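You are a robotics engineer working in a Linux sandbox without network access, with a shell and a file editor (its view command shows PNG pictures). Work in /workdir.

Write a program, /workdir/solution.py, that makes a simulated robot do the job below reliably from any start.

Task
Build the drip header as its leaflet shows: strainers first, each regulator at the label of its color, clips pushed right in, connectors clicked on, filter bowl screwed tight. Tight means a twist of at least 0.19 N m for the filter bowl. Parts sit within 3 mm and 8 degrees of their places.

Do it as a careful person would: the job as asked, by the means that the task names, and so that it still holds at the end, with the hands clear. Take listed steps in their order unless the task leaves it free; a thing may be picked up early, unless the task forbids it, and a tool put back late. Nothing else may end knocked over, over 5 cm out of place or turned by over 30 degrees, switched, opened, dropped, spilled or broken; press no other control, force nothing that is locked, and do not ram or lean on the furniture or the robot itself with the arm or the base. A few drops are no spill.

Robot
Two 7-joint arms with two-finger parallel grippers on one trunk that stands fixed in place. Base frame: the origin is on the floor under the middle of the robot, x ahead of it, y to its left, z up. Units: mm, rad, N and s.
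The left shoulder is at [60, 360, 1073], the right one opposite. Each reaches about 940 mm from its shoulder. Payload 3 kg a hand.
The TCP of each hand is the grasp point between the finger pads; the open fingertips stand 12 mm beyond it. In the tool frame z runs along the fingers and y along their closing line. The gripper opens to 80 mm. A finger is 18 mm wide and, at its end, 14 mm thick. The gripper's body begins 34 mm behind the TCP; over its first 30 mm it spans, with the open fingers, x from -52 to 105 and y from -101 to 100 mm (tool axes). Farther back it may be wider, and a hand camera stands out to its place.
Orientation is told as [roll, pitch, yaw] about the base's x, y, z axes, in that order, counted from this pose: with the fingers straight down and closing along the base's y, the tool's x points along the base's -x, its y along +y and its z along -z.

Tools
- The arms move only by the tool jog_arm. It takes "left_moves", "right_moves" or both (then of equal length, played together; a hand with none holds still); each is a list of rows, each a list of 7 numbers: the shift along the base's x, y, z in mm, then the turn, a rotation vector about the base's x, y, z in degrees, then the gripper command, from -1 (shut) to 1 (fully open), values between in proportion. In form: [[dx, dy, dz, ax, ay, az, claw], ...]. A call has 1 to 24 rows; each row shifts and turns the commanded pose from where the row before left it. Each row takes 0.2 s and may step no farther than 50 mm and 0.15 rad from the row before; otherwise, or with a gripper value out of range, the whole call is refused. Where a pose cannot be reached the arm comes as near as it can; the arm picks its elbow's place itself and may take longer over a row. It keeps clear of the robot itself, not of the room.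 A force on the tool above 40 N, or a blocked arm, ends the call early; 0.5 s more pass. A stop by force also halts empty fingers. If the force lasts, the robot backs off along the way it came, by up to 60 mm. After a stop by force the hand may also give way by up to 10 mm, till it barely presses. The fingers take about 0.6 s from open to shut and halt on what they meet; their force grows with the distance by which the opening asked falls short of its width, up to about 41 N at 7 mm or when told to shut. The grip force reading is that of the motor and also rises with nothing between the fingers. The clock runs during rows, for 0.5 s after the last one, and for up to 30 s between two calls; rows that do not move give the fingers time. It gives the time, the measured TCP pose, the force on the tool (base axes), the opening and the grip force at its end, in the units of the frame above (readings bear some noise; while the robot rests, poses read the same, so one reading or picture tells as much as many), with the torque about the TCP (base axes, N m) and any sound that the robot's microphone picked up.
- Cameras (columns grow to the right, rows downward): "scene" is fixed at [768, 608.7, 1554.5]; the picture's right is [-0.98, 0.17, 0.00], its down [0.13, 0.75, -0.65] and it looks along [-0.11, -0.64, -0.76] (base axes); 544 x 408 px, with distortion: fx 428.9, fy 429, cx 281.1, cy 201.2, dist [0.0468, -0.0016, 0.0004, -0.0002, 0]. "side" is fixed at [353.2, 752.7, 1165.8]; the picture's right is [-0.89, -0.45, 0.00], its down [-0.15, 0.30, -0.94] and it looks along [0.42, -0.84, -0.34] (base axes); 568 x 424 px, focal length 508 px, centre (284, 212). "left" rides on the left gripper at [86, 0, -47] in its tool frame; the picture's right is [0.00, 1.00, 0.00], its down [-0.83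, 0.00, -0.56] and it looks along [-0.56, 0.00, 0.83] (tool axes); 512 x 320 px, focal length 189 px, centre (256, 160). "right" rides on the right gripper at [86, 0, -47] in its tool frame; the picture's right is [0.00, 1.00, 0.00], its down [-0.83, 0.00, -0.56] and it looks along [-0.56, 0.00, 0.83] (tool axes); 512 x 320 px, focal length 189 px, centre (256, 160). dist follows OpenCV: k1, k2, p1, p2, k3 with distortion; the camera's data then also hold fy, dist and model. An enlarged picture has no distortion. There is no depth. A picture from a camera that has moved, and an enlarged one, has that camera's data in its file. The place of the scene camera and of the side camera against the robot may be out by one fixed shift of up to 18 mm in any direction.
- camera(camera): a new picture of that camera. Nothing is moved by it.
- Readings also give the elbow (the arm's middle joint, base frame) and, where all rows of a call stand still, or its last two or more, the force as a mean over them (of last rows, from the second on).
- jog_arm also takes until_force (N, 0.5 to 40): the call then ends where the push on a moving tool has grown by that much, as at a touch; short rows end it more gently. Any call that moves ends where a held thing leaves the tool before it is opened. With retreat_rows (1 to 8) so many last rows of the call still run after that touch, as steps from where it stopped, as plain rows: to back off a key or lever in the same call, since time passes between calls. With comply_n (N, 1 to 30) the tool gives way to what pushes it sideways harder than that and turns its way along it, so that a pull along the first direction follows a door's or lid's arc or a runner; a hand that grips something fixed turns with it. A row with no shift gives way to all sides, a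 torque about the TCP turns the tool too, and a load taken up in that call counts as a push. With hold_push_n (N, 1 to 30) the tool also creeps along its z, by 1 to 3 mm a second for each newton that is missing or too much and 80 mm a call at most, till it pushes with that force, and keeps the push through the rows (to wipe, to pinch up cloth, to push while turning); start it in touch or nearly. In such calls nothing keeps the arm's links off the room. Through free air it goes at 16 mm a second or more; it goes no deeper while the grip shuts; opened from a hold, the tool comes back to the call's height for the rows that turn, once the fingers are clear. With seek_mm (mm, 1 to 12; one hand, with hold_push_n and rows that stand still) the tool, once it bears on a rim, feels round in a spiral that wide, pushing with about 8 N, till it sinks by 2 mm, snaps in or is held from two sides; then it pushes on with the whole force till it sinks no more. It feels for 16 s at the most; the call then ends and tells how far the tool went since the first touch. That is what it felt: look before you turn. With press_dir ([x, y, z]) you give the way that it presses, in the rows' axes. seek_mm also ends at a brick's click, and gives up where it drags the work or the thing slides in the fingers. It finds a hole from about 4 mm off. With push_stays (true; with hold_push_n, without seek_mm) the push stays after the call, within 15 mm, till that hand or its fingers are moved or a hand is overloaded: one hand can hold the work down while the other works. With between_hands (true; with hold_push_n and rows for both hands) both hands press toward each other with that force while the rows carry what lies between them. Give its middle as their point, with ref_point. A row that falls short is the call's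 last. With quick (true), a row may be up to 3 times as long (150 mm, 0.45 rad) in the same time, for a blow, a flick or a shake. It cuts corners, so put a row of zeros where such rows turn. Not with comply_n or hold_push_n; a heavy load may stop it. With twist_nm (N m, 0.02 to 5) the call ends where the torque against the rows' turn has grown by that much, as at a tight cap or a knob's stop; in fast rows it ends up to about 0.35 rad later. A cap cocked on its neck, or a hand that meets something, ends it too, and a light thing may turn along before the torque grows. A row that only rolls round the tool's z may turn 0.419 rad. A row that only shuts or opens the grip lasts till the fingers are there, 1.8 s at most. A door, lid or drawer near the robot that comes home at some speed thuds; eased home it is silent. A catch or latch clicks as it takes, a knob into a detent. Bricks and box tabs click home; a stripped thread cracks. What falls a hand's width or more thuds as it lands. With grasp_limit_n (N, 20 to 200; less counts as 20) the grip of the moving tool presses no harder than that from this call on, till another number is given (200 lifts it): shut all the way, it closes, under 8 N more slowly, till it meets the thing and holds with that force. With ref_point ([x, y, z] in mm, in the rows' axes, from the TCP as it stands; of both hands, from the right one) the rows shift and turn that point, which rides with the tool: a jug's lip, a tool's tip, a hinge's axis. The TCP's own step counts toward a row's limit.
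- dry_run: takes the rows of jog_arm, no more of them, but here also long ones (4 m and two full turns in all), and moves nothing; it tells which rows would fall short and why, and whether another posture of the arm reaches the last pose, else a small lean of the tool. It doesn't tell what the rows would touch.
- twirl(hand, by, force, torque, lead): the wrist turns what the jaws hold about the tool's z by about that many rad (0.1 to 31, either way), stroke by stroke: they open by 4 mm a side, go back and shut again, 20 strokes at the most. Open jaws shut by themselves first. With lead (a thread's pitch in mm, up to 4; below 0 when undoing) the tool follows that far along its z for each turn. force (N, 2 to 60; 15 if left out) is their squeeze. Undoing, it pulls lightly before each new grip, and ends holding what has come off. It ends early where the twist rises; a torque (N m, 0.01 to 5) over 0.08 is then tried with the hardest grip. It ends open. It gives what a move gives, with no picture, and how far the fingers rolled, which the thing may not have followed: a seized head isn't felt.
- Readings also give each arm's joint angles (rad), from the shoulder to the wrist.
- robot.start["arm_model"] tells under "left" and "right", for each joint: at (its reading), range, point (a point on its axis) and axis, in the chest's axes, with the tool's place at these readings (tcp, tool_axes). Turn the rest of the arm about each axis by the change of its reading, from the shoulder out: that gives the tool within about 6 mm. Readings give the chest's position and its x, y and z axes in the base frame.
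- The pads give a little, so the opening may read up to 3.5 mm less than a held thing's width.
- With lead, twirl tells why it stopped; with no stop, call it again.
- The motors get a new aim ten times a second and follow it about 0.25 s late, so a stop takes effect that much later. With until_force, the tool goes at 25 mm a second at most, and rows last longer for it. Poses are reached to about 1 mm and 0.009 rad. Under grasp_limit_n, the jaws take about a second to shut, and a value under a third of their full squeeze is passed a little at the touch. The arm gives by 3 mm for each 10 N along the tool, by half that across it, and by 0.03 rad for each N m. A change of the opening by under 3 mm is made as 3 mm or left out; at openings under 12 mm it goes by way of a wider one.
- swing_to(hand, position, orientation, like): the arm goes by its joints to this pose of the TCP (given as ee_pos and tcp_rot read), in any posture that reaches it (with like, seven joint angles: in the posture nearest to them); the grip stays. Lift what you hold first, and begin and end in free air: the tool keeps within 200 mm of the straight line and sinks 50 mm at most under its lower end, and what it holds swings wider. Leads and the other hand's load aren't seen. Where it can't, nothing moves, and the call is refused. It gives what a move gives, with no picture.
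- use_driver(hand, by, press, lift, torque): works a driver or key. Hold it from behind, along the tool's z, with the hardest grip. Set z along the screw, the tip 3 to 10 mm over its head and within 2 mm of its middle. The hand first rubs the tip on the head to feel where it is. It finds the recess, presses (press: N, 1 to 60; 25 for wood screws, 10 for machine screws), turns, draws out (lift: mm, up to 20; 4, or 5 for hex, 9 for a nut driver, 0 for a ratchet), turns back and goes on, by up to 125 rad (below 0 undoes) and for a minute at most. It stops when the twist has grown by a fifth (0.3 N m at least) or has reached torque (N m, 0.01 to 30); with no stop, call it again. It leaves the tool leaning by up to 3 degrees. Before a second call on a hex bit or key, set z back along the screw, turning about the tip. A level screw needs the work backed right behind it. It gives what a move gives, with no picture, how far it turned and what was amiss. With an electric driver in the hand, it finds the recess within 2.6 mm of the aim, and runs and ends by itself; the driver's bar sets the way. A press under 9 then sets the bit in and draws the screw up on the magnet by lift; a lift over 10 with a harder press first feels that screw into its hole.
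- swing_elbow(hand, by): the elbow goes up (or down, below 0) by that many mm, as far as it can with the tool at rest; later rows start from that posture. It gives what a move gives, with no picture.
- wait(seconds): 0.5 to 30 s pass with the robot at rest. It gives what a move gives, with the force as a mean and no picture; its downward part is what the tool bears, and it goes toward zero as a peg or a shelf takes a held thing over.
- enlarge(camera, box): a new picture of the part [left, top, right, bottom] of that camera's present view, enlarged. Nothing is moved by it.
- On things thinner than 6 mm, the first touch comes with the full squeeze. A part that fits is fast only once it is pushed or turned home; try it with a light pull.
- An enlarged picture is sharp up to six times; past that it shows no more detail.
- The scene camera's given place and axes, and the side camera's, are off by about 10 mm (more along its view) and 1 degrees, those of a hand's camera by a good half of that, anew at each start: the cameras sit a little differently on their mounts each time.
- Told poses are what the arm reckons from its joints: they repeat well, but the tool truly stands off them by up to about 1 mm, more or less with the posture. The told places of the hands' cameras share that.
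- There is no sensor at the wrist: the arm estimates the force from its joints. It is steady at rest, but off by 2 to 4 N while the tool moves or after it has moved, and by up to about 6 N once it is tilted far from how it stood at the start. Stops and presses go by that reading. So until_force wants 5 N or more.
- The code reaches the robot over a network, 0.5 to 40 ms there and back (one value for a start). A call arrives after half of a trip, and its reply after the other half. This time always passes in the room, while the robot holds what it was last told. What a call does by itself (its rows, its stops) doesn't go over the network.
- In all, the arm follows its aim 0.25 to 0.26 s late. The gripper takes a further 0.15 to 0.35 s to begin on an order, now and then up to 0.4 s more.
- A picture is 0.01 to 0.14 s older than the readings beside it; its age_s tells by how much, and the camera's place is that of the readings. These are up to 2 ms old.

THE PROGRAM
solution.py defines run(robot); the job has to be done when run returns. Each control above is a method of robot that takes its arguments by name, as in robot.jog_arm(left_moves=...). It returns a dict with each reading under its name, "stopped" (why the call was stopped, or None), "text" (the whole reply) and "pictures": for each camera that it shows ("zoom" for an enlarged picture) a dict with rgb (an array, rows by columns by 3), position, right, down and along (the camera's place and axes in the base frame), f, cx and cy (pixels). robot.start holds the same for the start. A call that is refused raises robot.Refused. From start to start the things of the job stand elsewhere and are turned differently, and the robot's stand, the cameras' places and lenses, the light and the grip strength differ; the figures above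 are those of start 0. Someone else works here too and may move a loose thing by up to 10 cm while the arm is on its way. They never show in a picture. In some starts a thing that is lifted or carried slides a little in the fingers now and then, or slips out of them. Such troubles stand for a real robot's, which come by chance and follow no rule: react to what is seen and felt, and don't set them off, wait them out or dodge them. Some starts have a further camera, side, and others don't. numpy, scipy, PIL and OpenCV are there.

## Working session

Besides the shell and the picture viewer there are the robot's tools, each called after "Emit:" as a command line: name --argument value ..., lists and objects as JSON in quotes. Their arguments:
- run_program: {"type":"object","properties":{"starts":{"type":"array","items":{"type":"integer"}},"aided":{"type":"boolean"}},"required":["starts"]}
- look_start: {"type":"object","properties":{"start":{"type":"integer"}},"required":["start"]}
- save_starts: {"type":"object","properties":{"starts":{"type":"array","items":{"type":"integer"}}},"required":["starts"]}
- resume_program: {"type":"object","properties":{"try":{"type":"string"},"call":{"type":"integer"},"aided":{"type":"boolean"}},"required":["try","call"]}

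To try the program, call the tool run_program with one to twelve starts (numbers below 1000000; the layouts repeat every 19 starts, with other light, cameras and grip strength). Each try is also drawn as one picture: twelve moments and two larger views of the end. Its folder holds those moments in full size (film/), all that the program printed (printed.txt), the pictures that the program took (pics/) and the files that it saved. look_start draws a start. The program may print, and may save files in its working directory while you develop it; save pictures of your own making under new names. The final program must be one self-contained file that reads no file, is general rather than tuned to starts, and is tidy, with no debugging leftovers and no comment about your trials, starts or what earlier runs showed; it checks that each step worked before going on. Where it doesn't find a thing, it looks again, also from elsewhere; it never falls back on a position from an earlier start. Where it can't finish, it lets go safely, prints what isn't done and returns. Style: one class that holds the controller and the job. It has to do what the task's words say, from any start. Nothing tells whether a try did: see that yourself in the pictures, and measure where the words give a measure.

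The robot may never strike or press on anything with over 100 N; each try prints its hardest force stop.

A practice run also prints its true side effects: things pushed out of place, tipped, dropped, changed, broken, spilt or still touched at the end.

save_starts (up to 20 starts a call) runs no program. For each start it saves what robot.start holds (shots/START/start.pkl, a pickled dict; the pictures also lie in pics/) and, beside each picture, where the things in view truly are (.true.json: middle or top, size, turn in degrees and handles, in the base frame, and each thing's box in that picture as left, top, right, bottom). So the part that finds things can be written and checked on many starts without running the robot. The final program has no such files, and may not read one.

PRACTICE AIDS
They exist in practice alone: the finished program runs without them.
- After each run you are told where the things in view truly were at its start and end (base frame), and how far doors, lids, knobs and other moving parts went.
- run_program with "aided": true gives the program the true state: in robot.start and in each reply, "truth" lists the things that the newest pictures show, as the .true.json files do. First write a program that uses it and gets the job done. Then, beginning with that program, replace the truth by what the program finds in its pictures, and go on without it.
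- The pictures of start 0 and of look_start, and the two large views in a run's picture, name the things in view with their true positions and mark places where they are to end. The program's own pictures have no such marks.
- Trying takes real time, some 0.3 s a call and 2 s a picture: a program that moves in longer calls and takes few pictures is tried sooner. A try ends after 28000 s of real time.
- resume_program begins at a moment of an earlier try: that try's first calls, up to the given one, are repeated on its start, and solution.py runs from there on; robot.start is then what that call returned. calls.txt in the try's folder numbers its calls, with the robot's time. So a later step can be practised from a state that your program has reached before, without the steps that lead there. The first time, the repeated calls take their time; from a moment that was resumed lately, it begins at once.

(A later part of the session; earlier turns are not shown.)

```bash
cd /workdir; sed -n 960,1250p solution.py
```

```text
            self.move(hand, goal)

    def park(self):
        for hand in sorted(self.unparked):
            self.travel(hand, shifted(430, 520 * SIDES[hand], 1060) @ leaning(0, 20, -1))
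            self.unparked.remove(hand)
            self.unwind(hand)

    def unwind(self, hand):
        """Gives an arm whose shoulder has wound itself round its easy posture back, with the tool where it is."""
        posture = inverse(self.arms[hand], self.tool(hand)[None])[0][0]
        if abs(self.readings[hand + "_joint angles"][2] - posture[2]) > 1.3:
            with suppress(self.robot.Refused):
                self.readings.update(self.robot.swing_to(hand=hand, position=self.readings[hand + "_ee_pos"],
                                                         orientation=self.readings[hand + "_tcp_rot"],
                                                         like=posture.tolist()))

    # ------------------------------------------------------------ sight

    def look(self, hand, points=None, zoom=1.36):
        """A picture by a hand's camera: wide enough for the points, or of all that lies ahead of the fingers."""
        tool, camera = self.tool(hand), self.cameras[hand]
        view = Record(hand=hand, tool=tool, camera=camera, f=189, centre=FILM / 2)
        spots = np.array([[256, 0]]) if points is None else np.clip(project(view, points)[0], 0, FILM)
        size = FILM * np.clip(((np.ptp(spots, axis=0) + 30) / FILM).max(), 1 / zoom, 0.95)
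        corner = np.clip((spots.min(0) + spots.max(0) - size) / 2, 0, FILM - size - 0.01)
        box = np.r_[corner, corner + size].tolist()
        picture = self.robot.enlarge(camera=hand, box=box)["pictures"]["zoom"]
        view.rgb, view.f, view.centre = picture["rgb"], picture["f"], np.array([picture["cx"], picture["cy"]])
        view.smooth = cv2.GaussianBlur(view.rgb.astype(np.float32), (0, 0), 0.7)
        gap = shifted(y=self.readings[hand + "_opening"] / 2)
        view.own_hand = [Record(body=FINGER, pose=tool @ gap), Record(body=FINGER, pose=tool @ turned("z", 180) @ gap),
                         Record(body=PALM, pose=tool)]
        view.open = ~np.any([silhouette(view, each.body.pieces, each.pose, 1) for each in view.own_hand], 0)
        if camera.tint is not None:
            view.evidence = colour_evidence(view)
        return view

    def vantage(self, hand, target, orientation, distances):
        """A free pose of the tool, so turned, whose camera looks at a target from the first distance that will do."""
        camera = orientation @ self.cameras[hand].mount
        poses = shifted(*(target - np.outer(distances, camera[:3, 2]) - camera[:3, 3]).T) @ orientation
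        heights = widened(relief(self.terrain, self.fixed + self.loose), 20)
        fit = (inverse(self.arms[hand], poses)[1] < 4) & (overlap(heights, poses, hand_points(80)) < -10)
        return poses[fit.argmax()] if fit.any() else None

    def scan(self, offset):
        """Pictures of the whole bench from above, each hand taking its own side."""
        self.park()
        views = []
        for (hand, side), (x, y) in product(SIDES.items(), STATIONS):
            station = shifted(x + offset, side * (y - offset), 953 + abs(offset) / 2)
            self.travel(hand, station @ leaning(-10 * side * (y > 400), 34), opening=80)
            views.append(self.look(hand))
        return views

    def find_header(self, views):
        """Finds the header, fits each hand's camera to it, and reads the colours of its labels."""
        body = header_shape(["label"] * len(SOCKETS))
        x, y, yaw = (axis.ravel() for axis in np.meshgrid(range(650, 1000, 30), range(-250, 400, 40), (-20, 0, 20)))
        middle_views = [view for view in views if abs(view.tool[1, 3]) < 350]
        rough = climb(body, shifted(x, y, BENCH) @ turned("z", yaw), middle_views, freedom(20, 8), 8)
        close = []
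        for hand, side in SIDES.items():
            target = placed(rough, np.array([[-10, np.clip(100 * side - rough[1, 3], -150, 20), 50]]))[0]
            own = [view for view in views if view.hand == hand and support(body, rough[None], [view])[0][0] > 12000]
            for azimuth, tilt, camera_side in OUTLOOKS:
                pose = self.vantage(hand, target, leaning(side * azimuth, tilt, camera_side), range(230, 400, 20))
                if pose is not None:
                    self.travel(hand, pose)
                    own.append(self.look(hand, target[None], 2))
            guesses = [climb(body, rough[None], [view], freedom(8, 2, 5), 8) for view in own]
            self.headers[hand], edges = fit_edges(body, rough, own, freedom(10, 2, 10),
                                                  (3, 3, 2.5, 2, 2, 1.5, 1.5, 1, 1), (), self.cameras[hand], guesses)
            require(edges > 0.62, "the header was not found")
            close += own
        left, right = self.headers.values()
        pose = nudged(left, np.hstack(difference(left, right)) / 2, left[:3, 3])
        labels = max(permutations(LABEL_COLOURS), key=lambda order: sum(
            sampled(view.evidence, *project(view, placed(pose, label_points(y)))[::2], CHANNELS.index(colour)).sum()
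            for view in close for y, colour in zip(SOCKETS, order)))
        self.header, self.bench = Record(name="header", body=header_shape(labels), pose=pose), pose[2, 3]
        steps = [[("strainer", y) for y in SOCKETS], [(label + " regulator", y) for label, y in zip(labels, SOCKETS)],
                 [("clip", y) for y in SOCKETS], [("connector", y) for y in SOCKETS],
                 [("screen", FILTER)], [("bowl", FILTER)]]
        self.places = [Record(name=name, step=number, seat=shifted(KINDS[name].seat[0], y, KINDS[name].seat[1]))
                       for number, step in enumerate(steps) for name, y in step]
        self.fixed = [self.header]

    def get_bearings(self, offset):
        """Finds the header, the rack and the parts."""
        views = self.scan(offset)
        for hand, camera in self.cameras.items():
            camera.tint = bench_tint([view for view in views if view.hand == hand])
        for view in views:
            view.evidence = colour_evidence(view)
        self.find_header(views)
        for view in views:
            explain(view, self.header)
        for fit in find(RACK, [STANDING], 1, views, np.full(MAP_SIZE, self.bench), self.fixed, loose=False):
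            self.fixed.append(Record(name="rack", body=RACK, pose=fit.pose))
        self.take_stock(views)

    def take_stock(self, views):
        """Finds every part that is still to be mounted, and the room that the hands have."""
        for view in views:
            set_aside(view, self.fixed, self.bench)
        self.bare, self.terrain = chart(views, self.bench)
        floor = relief(np.full(MAP_SIZE, self.bench, np.float32), self.fixed).clip(max=self.bench + 17)
        self.loose, self.surveyed = [], True
        for name, kind in KINDS.items():
            count = sum(place.name == name for place in self.places)
            if count:
                fits = find(kind.body, kind.rests, count, views, floor, self.fixed + self.loose)
                self.loose += [thing(name, self.grounded(fit)) for fit in fits]
                for view, fit in product(views, fits):
                    explain(view, fit)

    def grounded(self, fit):
        """A fitted pose, set onto the bench if it nearly touches that."""
        gap = placed(fit.pose, fit.body.corners)[:, 2].min() - self.bench
        return shifted(z=-gap * (gap < 2)) @ fit.pose

    def others(self, skipped):
        return [each for each in self.fixed + self.loose if each is not skipped]

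    # ------------------------------------------------------------ plans

    def reliefs(self, skipped=None):
        heights = relief(self.terrain, self.others(skipped))
        return [widened(heights, margin) for margin in (1, 4, 8)]

    def holds(self, kind, poses, reliefs, wanted=True):
        """For each pose of a part, each hand and each wanted grip: the least cost of the hold, and the tool's pose."""
        tools = spins(kind.body, poses)[:, None] @ np.array([grip.pose for grip in kind.grips])[:, None]
        slants = np.multiply([grip.slant for grip in kind.grips], wanted)[:, None]
        level = (np.abs(tools[..., 2, 1]) < slants) & (tools[..., 2, 2] < -0.3)
        costs = np.full((len(SIDES), *level.shape), np.inf)
        for index in np.flatnonzero(level.any((0, 2))):
            some = level[:, index]
            costs[:, :, index][:, some] = crowding(reliefs, tools[:, index][some], kind.grips[index])
        for arm, cost in zip(self.arms.values(), costs):
            cost[np.isfinite(cost)] += strains(arm, tools[np.isfinite(cost)])
        for hand, pose in self.mishaps:
            near = np.linalg.norm(tools[..., :3, 3] - pose[:3, 3], axis=-1) < 30
            costs[list(SIDES).index(hand)] += 4 * (near & ((tools[..., :3, :3] * pose[:3, :3]).sum((-2, -1)) > 2.75))
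        costs = costs.swapaxes(0, 1)
        best = tools[np.arange(len(poses))[:, None, None], np.arange(len(kind.grips)), costs.argmin(-1)]
        return costs.min(-1) + [grip.cost / 2 for grip in kind.grips], best

    def spare_poses(self, kind, near, skipped):
        """Poses in which a part can rest on the bare bench, well away from all else."""
        free = (self.bare > 0) & (relief(self.terrain, self.others(skipped)) < self.bench + 1)
        room = cv2.distanceTransform(np.uint8(free), cv2.DIST_L2, 3)[::20, ::20]
        spots = np.argwhere(room > 0) * 20 + MAP_ORIGIN
        ranks = np.linalg.norm(spots - near[:2], axis=1) - 8 * np.minimum(room[room > 0], 70)
        chosen = []
        for spot in spots[np.argsort(ranks)]:
            if len(chosen) < 12 and all(np.linalg.norm(spot - other) > 55 for other in chosen):
                chosen.append(spot)
        ways = np.concatenate([yawed(kind.body, rest, 30) for rest in kind.rests])
        return (shifted(*np.transpose(chosen), self.bench)[:, None] @ ways).reshape(-1, 4, 4)

    def errand(self, deed, part, grips, picks, drops, targets, onward=0):
        """The cheapest way to take a part to one of the targets, given the holds at both ends."""
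        costs = picks[0] + drops[0] + onward
        target, arm, grip = np.unravel_index(costs.argmin(), costs.shape)
        return Record(deed=deed, cost=costs.min(), part=part, hand=list(SIDES)[arm], grip=grips[grip], place=None,
                      pick=picks[1][0, arm, grip], drop=drops[1][target, arm, grip], target=targets[target])

    def picks(self, part):
        return self.holds(part.kind, part.pose[None], self.reliefs(part))

    def plan(self, places):
        """The next errand: a part straight to the most awkward of the places, else to where it can be taken anew."""
        reliefs, wishes = self.reliefs(), []
        for place in places:
            kind = KINDS[place.name]
            target = self.header.pose @ place.seat @ shifted(*-kind.short * kind.way)
            before = np.linspace(0, kind.clear, 1 if kind.body.round else 5)
            costs, tools = self.holds(kind, target @ shifted(*np.outer(-kind.way, before)), reliefs)
            wishes.append((place, target[None], (costs.max(0, keepdims=True), tools[:1])))
        wishes.sort(key=lambda wish: -np.sort(wish[2][0].min(1).ravel())[:8].clip(max=20).sum())
        for place, target, drops in wishes:
            parts = [(part, self.picks(part)) for part in self.loose if part.name == place.name]
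            errands = [self.errand(self.insert, part, part.kind.grips, picks, drops, target) for part, picks in parts]
            for errand in errands:
                errand.place = place
            for part, picks in sorted(parts, key=lambda pair: pair[1][0].min()):
                if min(errand.cost for errand in errands) > 9 and np.isfinite(picks[0].min() + drops[0].min()):
                    errands.append(self.detour(part, picks, drops, target[0]))
            if errands and np.isfinite(min(errand.cost for errand in errands)):
                return min(errands, key=lambda errand: errand.cost)
        names = sorted({place.name for place in places})
        for errand in (errand for part in self.loose if part.name in names for errand in self.remedies(part)):
            if np.isfinite(errand.cost):
                return errand
        raise RuntimeError(f"no {' or '.join(names)} was found that can be taken to its place")

    def detour(self, part, picks, drops, target):
        """The errand that lays a part out so that it can then be taken to its target."""
        spare, reliefs = self.spare_poses(part.kind, (part.pose + target)[:3, 3] / 2, part), self.reliefs(part)
        stays = self.holds(part.kind, spare, reliefs, cheapest(picks, 12))
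        fit = np.isfinite(picks[0] + stays[0]).any((1, 2))
        onward = np.full((len(spare), 1, 1), np.inf)
        onward[fit] = (self.holds(part.kind, spare[fit], reliefs, cheapest(drops, 30))[0] + drops[0]).min(
            (1, 2), keepdims=True)
        return self.errand(self.set_down, part, part.kind.grips, picks, stays, spare, onward + 2)

    def remedies(self, part):
        """Errands that may help with a part for which there is no way to its place, the most direct ones first."""
        yield self.turning_over(part)
        costs, tools = self.holds(part.kind, part.pose[None], [widened(relief(self.terrain, self.fixed), 2)] * 3)
        best = np.unravel_index(costs.argmin(), costs.shape)
        bulk = hand_points(part.kind.grips[best[2]].opening)
        others = sorted(self.loose, key=lambda other: separation(part, other))[1:]
        for other in others if np.isfinite(costs[best]) else []:
            if overlap(widened(relief(np.zeros_like(self.terrain), [other]), 3), tools[best][None], bulk) > -1:
                yield self.clearing(other, part)
        yield from self.draggings(part)
        for other in others:
            if separation(part, other) < 110:
                yield self.clearing(other, part)
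                yield from self.draggings(other)

    def clearing(self, part, wanted):
        """The errand that puts a part down away from a wanted one."""
        picks, spare = self.picks(part), self.spare_poses(part.kind, (3 * part.pose - 2 * wanted.pose)[:3, 3], None)
        stays = self.holds(part.kind, spare, self.reliefs(), cheapest(picks, 12))
        return self.errand(self.set_down, part, part.kind.grips, picks, stays, spare)

    def turning_over(self, part):
        """The errand that lets a part go on the bare bench, turned as nearly upright as a hand can hold it."""
        picks, heights = self.picks(part), self.reliefs(part)[-1]
        ways = np.array([leaning(azimuth, tilt) @ turned("z", spin) for azimuth, tilt, spin
                         in product((-110, -90, -70, 70, 90, 110), (15, 35, 50), range(0, 360, 90))])
        ways = shifted(*self.spare_poses(part.kind, np.r_[620, part.pose[1, 3]], None)[0, :3, 3]) @ ways
        drops = np.full_like(picks[0], np.inf), picks[1].copy()
        for arm, index in np.argwhere(np.isfinite(picks[0][0]) & cheapest(picks, 20)):
            grip = part.kind.grips[index]
            corners = placed(inverted(grip.pose), part.body.corners)
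            tools = shifted(z=overlap(heights, ways, np.r_[hand_points(grip.opening), corners]) + 1) @ ways
            falls, ups = placed(tools, corners)[..., 2].min(1) - self.bench, (tools @ inverted(grip.pose))[:, 2]
            costs = strains(list(self.arms.values())[arm], tools) + falls / 3 + 30 * (np.abs(ups[:, 0]) - ups[:, 2])
            drops[0][0, arm, index], drops[1][0, arm, index] = costs.min(), tools[costs.argmin()]
        errand = self.errand(self.set_down, part, part.kind.grips, picks, drops, [None])
        errand.target = errand.drop @ inverted(errand.grip.pose)
        return errand

    def draggings(self, part):
        """Errands that drag a part by the middle of its top, or by the top's near side."""
        skin = placed(part.pose, part.body.points)
        top = skin[skin[:, 2] > skin[:, 2].max() - 3]
        for spot in (top.mean(0), 0.25 * top.mean(0) + 0.75 * top[top[:, 0].argmin()]):
            yield self.dragging(part, np.r_[spot[:2], top[:, 2].max()])

    def dragging(self, part, spot):
        """The errand that draws a part along the bench by a spot on its top, best to where it can be gripped."""
        reliefs, lying = self.reliefs(part), part.body.round and abs(part.pose[2, 2]) < 0.7
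        ways = unit(np.outer([1, -1], part.pose[:3, 2] * (1, 1, 0))) if lying else ring(1, 0, 8)
        shifts = shifted(*(np.arange(5, 95, 5)[:, None, None] * ways).reshape(-1, 3).T)
        shrunk = cv2.erode(reliefs[0], np.ones((7, 7)))
        blocked = overlap(shrunk, shifts @ part.pose, part.body.points).reshape(-1, len(ways)) > 4
        picks = self.holds(FINGERTIPS, shifted(*spot)[None], reliefs)
        ends = shifts[:, None, None] @ picks[1]
        costs = np.stack([strains(arm, tools) + crowding(reliefs, tools, FINGERTIPS.grips[0]) for arm, tools
                          in zip(self.arms.values(), ends.swapaxes(0, 1).reshape(len(SIDES), -1, 4, 4))])
        costs = np.maximum.accumulate(costs.reshape(len(SIDES), *blocked.shape, -1), 1)
        costs[:, np.logical_or.accumulate(blocked)] = costs[:, :4] = np.inf
        costs = costs.reshape(len(SIDES), len(shifts), -1).swapaxes(0, 1)
        onward, fit = np.zeros((len(shifts), 1, 1)), np.isfinite(costs + picks[0]).any((1, 2))
        onward[fit] = self.holds(part.kind, shifts[fit] @ part.pose, reliefs)[0].min((1, 2), keepdims=True)
        onward = 3 * onward.clip(max=20) + shifts[:, :1, 3:] / 30
        return self.errand(self.drag, part, FINGERTIPS.grips, picks, (costs, ends), shifts @ part.pose, onward)

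    # ------------------------------------------------------------ handling

    def approach(self, errand):
        """Looks at a part anew while the hand comes down over it; returns the pose in which to take it."""
        hand, part = errand.hand, errand.part
        hold, views, fit = inverted(part.pose) @ errand.pick, [], part
        self.travel(hand, errand.pick, 110 * UP, errand.grip.opening)
        for height in (45, 30):
            views.append(self.look(hand, placed(fit.pose, part.body.corners), 2.5))
            starts = [fit.pose, climb(part.body, fit.pose[None], views, freedom(3, 0), 5)]
            fit = max([appraised(part.body, start, views, freedom(2, 3, 1, 2), (3, 2, 1.5, 1, 1), self.others(part))
                       for start in starts], key=lambda fit: fit.edges)
            require(fit.edges > 0.6 and fit.colours > 0.1, f"the {part.name} is not where it was")
            pick = slanted(part, self.grounded(fit) @ hold, errand.pick[2, 1])
            self.move(hand, shifted(z=height) @ pick, within=height / 50)
        part.pose = self.grounded(fit)
```

```bash
cd /workdir; sed -n 1250,1520p solution.py
```

```text
        part.pose = self.grounded(fit)
        return pick

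    def grasp(self, errand, pose):
        hand, part = errand.hand, errand.part
        self.press(hand, pose, 8)
        require(apart(self.tool(hand), pose)[0] < 3, f"something is in the way of the {part.name}")
        self.held = Record(hand=hand, part=part, body=part.body, grip=errand.grip,
                           pose=inverted(self.tool(hand)) @ part.pose)
        self.set_opening(hand, 0)
        self.check_grip()

    def fetch(self, errand):
        self.grasp(errand, self.approach(errand))
        self.loose = [other for other in self.loose if other is not errand.part]
        self.move(errand.hand, shifted(z=25) @ self.tool(errand.hand), step=8)

    def gripping(self):
        return -4 < self.readings[self.held.hand + "_opening"] - self.held.grip.width < 2

    def check_grip(self):
        require(self.gripping(), f"the {self.held.part.name} is not in the fingers")

    def sight_held(self, trust=1.0):
        """Measures how the held part sits in the fingers; returns the view."""
        held, tool = self.held, self.tool(self.held.hand)
        self.check_grip()
        view = self.look(held.hand, placed(self.held_pose(), held.body.corners), 2)
        fit = fit_held(held.body, self.held_pose(), view, self.others(None), trust)
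        require(fit.edges > 0.3, f"the {held.part.name} sits askew in the fingers")
        held.pose = inverted(tool) @ fit.pose
        return view

    def held_pose(self):
        return self.tool(self.held.hand) @ self.held.pose

    def holding_at(self, target, short=0):
        """The tool's pose, turned no more than need be, that has the held part short of a target by some mm."""
        pose, target = self.held_pose(), target @ shifted(*-short * self.held.part.kind.way)
        if self.held.body.round:
            turn = np.cross(pose[:3, 2], target[:3, 2])
            target = nudged(pose, np.r_[target[:3, 3] - pose[:3, 3], turn], pose[:3, 3])
        return target @ inverted(self.held.pose)

    def let_go(self):
        self.held.part.pose = self.held_pose()
        held, self.held = self.held, None
        self.set_opening(held.hand, held.grip.opening)
        self.move(held.hand, shifted(z=60) @ self.tool(held.hand), step=20)

    def set_down(self, errand):
        hand, part = errand.hand, errand.part
        self.fetch(errand)
        self.travel(hand, errand.drop, 25 * UP)
        self.sight_held()
        self.move(hand, self.holding_at(shifted(z=10) @ errand.target))
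        self.press(hand, self.holding_at(shifted(z=-0.5) @ errand.target), 6)
        self.let_go()
        self.loose.append(part)
        self.surveyed = any(abs(rest[2, 2] - errand.target[2, 2]) < 0.01 for rest in part.kind.rests)

    def drag(self, errand):
        hand, shift = errand.hand, difference(errand.pick, errand.drop)[0]
        self.press(hand, shifted(z=-8) @ self.approach(errand), 5)
        self.surveyed = False
        for pose in shifted(*np.outer(shift, np.linspace(0.1, 1, 10))) @ self.tool(hand):
            if self.jog(hand, self.rows(hand, [pose], 5, 0.1), hold_push_n=12, press_dir=DOWN.tolist()):
                break
        self.move(hand, shifted(z=50) @ self.tool(hand), step=15)

    def free_hand(self):
        """Puts whatever is still in the fingers down on the bare bench."""
        held = self.held
        self.set_opening(held.hand, 0)
        if self.readings[held.hand + "_opening"] > 2.5:
            kind, arm = held.part.kind, list(SIDES).index(held.hand)
            spare = self.spare_poses(kind, self.tool(held.hand)[:3, 3], None)
            costs, tools = self.holds(kind, spare, self.reliefs(), [grip is held.grip for grip in kind.grips])
            best, grip = np.unravel_index(costs[:, arm].argmin(), costs[:, arm].shape)
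            require(np.isfinite(costs[best, arm, grip]), f"there is no room to put the {held.part.name} down")
            self.travel(held.hand, tools[best, arm, grip], 25 * UP)
            self.press(held.hand, tools[best, arm, grip], 6)
        self.let_go()

    # ------------------------------------------------------------ mounting

    def sight_seat(self, place, view):
        """Where a view shows a place to be: by the header, and for a connector by its regulator too."""
        seat, correction = self.header.pose @ place.seat, self.headers[view.hand] @ inverted(self.header.pose)
        for base in self.fixed:
            beneath = place.name == "connector" and "regulator" in base.name and apart(base.pose, seat)[0] < 60
            if base is self.header or beneath:
                near = [*self.others(base), Record(body=self.held.body, pose=self.held_pose())]
                pose, edges = fit_edges(base.body, correction @ base.pose, [view], freedom(0.8, 0.1, 0.5),
                                        (2, 1.5, 1, 1), near)
                correction = pose @ inverted(base.pose) if edges > 0.6 else correction
        return correction @ seat

    def push_home(self, seat):
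        """Eases the held part past the rim, then pushes it; returns whether it is in far enough to be let go."""
        hand, kind = self.held.hand, self.held.part.kind
        for short in (kind.short + 6, kind.short):
            if self.press(hand, self.holding_at(seat, short), 8):
                break
        for _ in range(2):
            if kind.push and shortfall(kind, self.held_pose(), seat) < kind.entered:
                self.press(hand, self.holding_at(seat, -kind.push), kind.push)
            if "heard: snap" in self.readings["text"] or shortfall(kind, self.held_pose(), seat) < 2:
                return True
        return shortfall(kind, self.held_pose(), seat) < kind.caught

    def insert(self, errand):
        """Takes a part to its place, lines it up, pushes it home and lets go."""
        hand, part, kind = errand.hand, errand.part, errand.part.kind
        self.fetch(errand)
        self.travel(hand, errand.drop, (kind.short - kind.clear) * kind.way)
        sideways = (errand.drop @ inverted(errand.grip.pose))[:3, [axis for axis in (0, 2, 1) if not kind.way[axis]]]
        for attempt, nudge in enumerate(NUDGES):
            view = self.sight_held(0.4 if attempt else 1.0)
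            seat = shifted(*sideways @ nudge) @ self.sight_seat(errand.place, view)
            self.move(hand, self.holding_at(seat, kind.clear - 5), within=0.4)
            if self.push_home(seat):
                self.let_go()
                require(self.confirm(errand), f"the {part.name} is not at its place")
                return
            self.move(hand, self.holding_at(seat, kind.clear), step=10)
        raise RuntimeError(f"the {part.name} does not go into its place")

    def sight_mounted(self, hand, part, seat):
        """The best fit of a part at a seat, or on the way into it, in new pictures from two places."""
        views = [self.look(hand, placed(seat, part.body.corners), 2.5)]
        self.jog(hand, self.rows(hand, [shifted(-45, 0, 20) @ self.tool(hand)], 25, 0.1) + self.rest(hand))
        views.append(self.look(hand, placed(seat, part.body.corners), 2.5))
        fits = [appraised(part.body, seat @ shifted(*-gap * part.kind.way), views, freedom(1.5, 3, 2, 2),
                          (3, 2, 1.5, 1, 1), self.others(part)) for gap in (0, 5, 10, 15)]
        return max(fits, key=lambda fit: fit.merit - abs(shortfall(part.kind, fit.pose, seat)) / 100)

    def confirm(self, errand):
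        """Looks whether a part is at its place, and takes hold again of one that stands short of its seat."""
        hand, part, place = errand.hand, errand.part, errand.place
        seat = self.headers[hand] @ place.seat
        for _ in range(3):
            fit = self.sight_mounted(hand, part, seat)
            gap = shortfall(part.kind, fit.pose, seat)
            if fit.merit < part.kind.proof or fit.colours < 0.13:
                return False
            if gap < part.kind.short + 2.5:
                part.pose = self.header.pose @ place.seat
                self.fixed.append(part)
                self.places = [other for other in self.places if other is not place]
                return True
            part.pose = seat @ shifted(*-gap * part.kind.way)
            pose = part.pose @ inverted(errand.target) @ errand.drop
            self.move(hand, shifted(z=70) @ pose, shifted(z=35) @ pose, within=0.6)
            self.grasp(errand, pose)
            self.push_home(seat)
            self.let_go()
        raise RuntimeError(f"the {part.name} stands short of its seat")

    def remember_mishap(self, errand):
        """Makes later plans shy of the hold, at the start or the end of an errand, at which that went wrong."""
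        tool = self.tool(errand.hand)
        self.mishaps.append((errand.hand, min(errand.pick, errand.drop, key=lambda pose: apart(pose, tool)[0])))

    def recover(self, errand, offset):
        """Empties the hand, sees whether a lost part has fallen into its place, and surveys the bench anew."""
        if self.held:
            self.free_hand()
        if errand and any(place is errand.place for place in self.places):
            self.travel(errand.hand, errand.drop, 60 * UP, errand.grip.opening)
            self.confirm(errand)
        self.take_stock(self.scan(offset))

    def mount_parts(self):
        """Mounts the parts step by step; after any surprise the bench is surveyed anew."""
        errand, vain_rounds = None, 0
        while self.header is None or self.places:
            require(vain_rounds < PATIENCE, "the work does not get on")
            before, offset = len(self.places), (0, 40, -30)[vain_rounds % 3]
            try:
                if self.header is None:
                    self.get_bearings(offset)
                if not self.surveyed:
                    self.recover(errand, offset)
                errand = None
                if self.places:
                    errand = self.plan([place for place in self.places if place.step == self.places[0].step])
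                    errand.deed(errand)
            except self.troubles as trouble:
                print("Setback:", trouble)
                self.surveyed = False
                if errand:
                    self.remember_mishap(errand)
            vain_rounds = vain_rounds + 1 if len(self.places) == before else 0

    def stroke_for(self, bowl):
        """The hand and its poses, clockwise round the bowl, for the longest stroke that has room."""
        reliefs, strokes = self.reliefs(bowl), []
        for hand, tilt, side in product(SIDES, (20, 35, 45, 55, 62), (1, -1)):
            grip = Record(pose=shifted(z=68) @ leaning(0, tilt, side), width=48, opening=62)
            tools = self.headers[hand] @ inverted(self.header.pose) @ bowl.pose
            tools = tools @ turned("z", np.arange(120, -121, -5)) @ grip.pose
            postures, costs = inverse(self.arms[hand], tools)
            costs += crowding(reliefs, tools, grip)
            smooth = np.abs(np.diff(postures, axis=0)).max(1) < 0.35
            strokes += [(costs[first:last + 1].max() + 80 / (last - first), hand, tools[first:last + 1])
                        for first, last in combinations(range(len(tools)), 2)
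                        if 4 <= last - first <= 16 and smooth[first:last].all()]
        cost, hand, tools = min(strokes, key=lambda stroke: stroke[0])
        require(np.isfinite(cost), "there is no room to turn the bowl")
        return hand, tools

    def turn_bowl(self, hand, tools, limit, **options):
        """Turns the bowl stroke by stroke, till three in a row are stopped or a limit in degrees is reached."""
        self.travel(hand, tools[0], opening=62)
        angle = refusals = 0
        while refusals < 3 and angle < limit:
            self.set_opening(hand, 0)
            require(self.readings[hand + "_opening"] > 40, "the bowl is not in the fingers")
            stop = self.jog(hand, self.rows(hand, tools[1:], 5, 0.065), **options)
            done = apart(tools[0], self.tool(hand))[1]
            angle, refusals = angle + done, refusals + 1 if stop else 0
            self.set_opening(hand, 62)
            self.move(hand, *tools[:round(done / 5) + 1][::-1])
        self.move(hand, shifted(z=60) @ tools[0])
        return angle, refusals == 3

    def tighten_bowl(self):
        """Screws the bowl down till the twist rises; one that jams high on its thread is backed off first."""
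        bowl, angle = self.fixed[-1], 0
        hand, tools = self.stroke_for(bowl)
        home = self.headers[hand] @ inverted(self.header.pose) @ bowl.pose @ shifted(z=-THREAD_DEPTH)
        for _ in range(3):
            try:
                if angle:
                    self.turn_bowl(hand, tools[::-1], angle + 90)
                angle, tight = self.turn_bowl(hand, tools, 6 * 360, twist_nm=TIGHT_TWIST)
                if tight and shortfall(bowl.kind, self.sight_mounted(hand, bowl, home).pose, home) < THREAD_DEPTH / 2:
                    return
                angle *= tight
            except self.troubles as trouble:
                print("Setback:", trouble)
                angle = 0
                self.set_opening(hand, 62)
        raise RuntimeError("the bowl does not get tight")

    def withdraw(self):
        """Leaves nothing in the fingers and takes both hands clear of the bench."""
        try:
            if self.held:
                self.free_hand()
            self.park()
        except self.troubles as trouble:
            print("The hands are not clear:", trouble)

    def run(self):
        try:
            self.mount_parts()
            self.tighten_bowl()
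            print("The drip header is built.")
        except self.troubles as trouble:
            missing = ", ".join(place.name for place in self.places) if self.header else "all parts"
            print(f"Not done, as {trouble}. Still to mount: {missing or 'nothing'}. The bowl is not screwed tight.")
        self.withdraw()


def run(robot):
    DripHeaderJob(robot).run()
```

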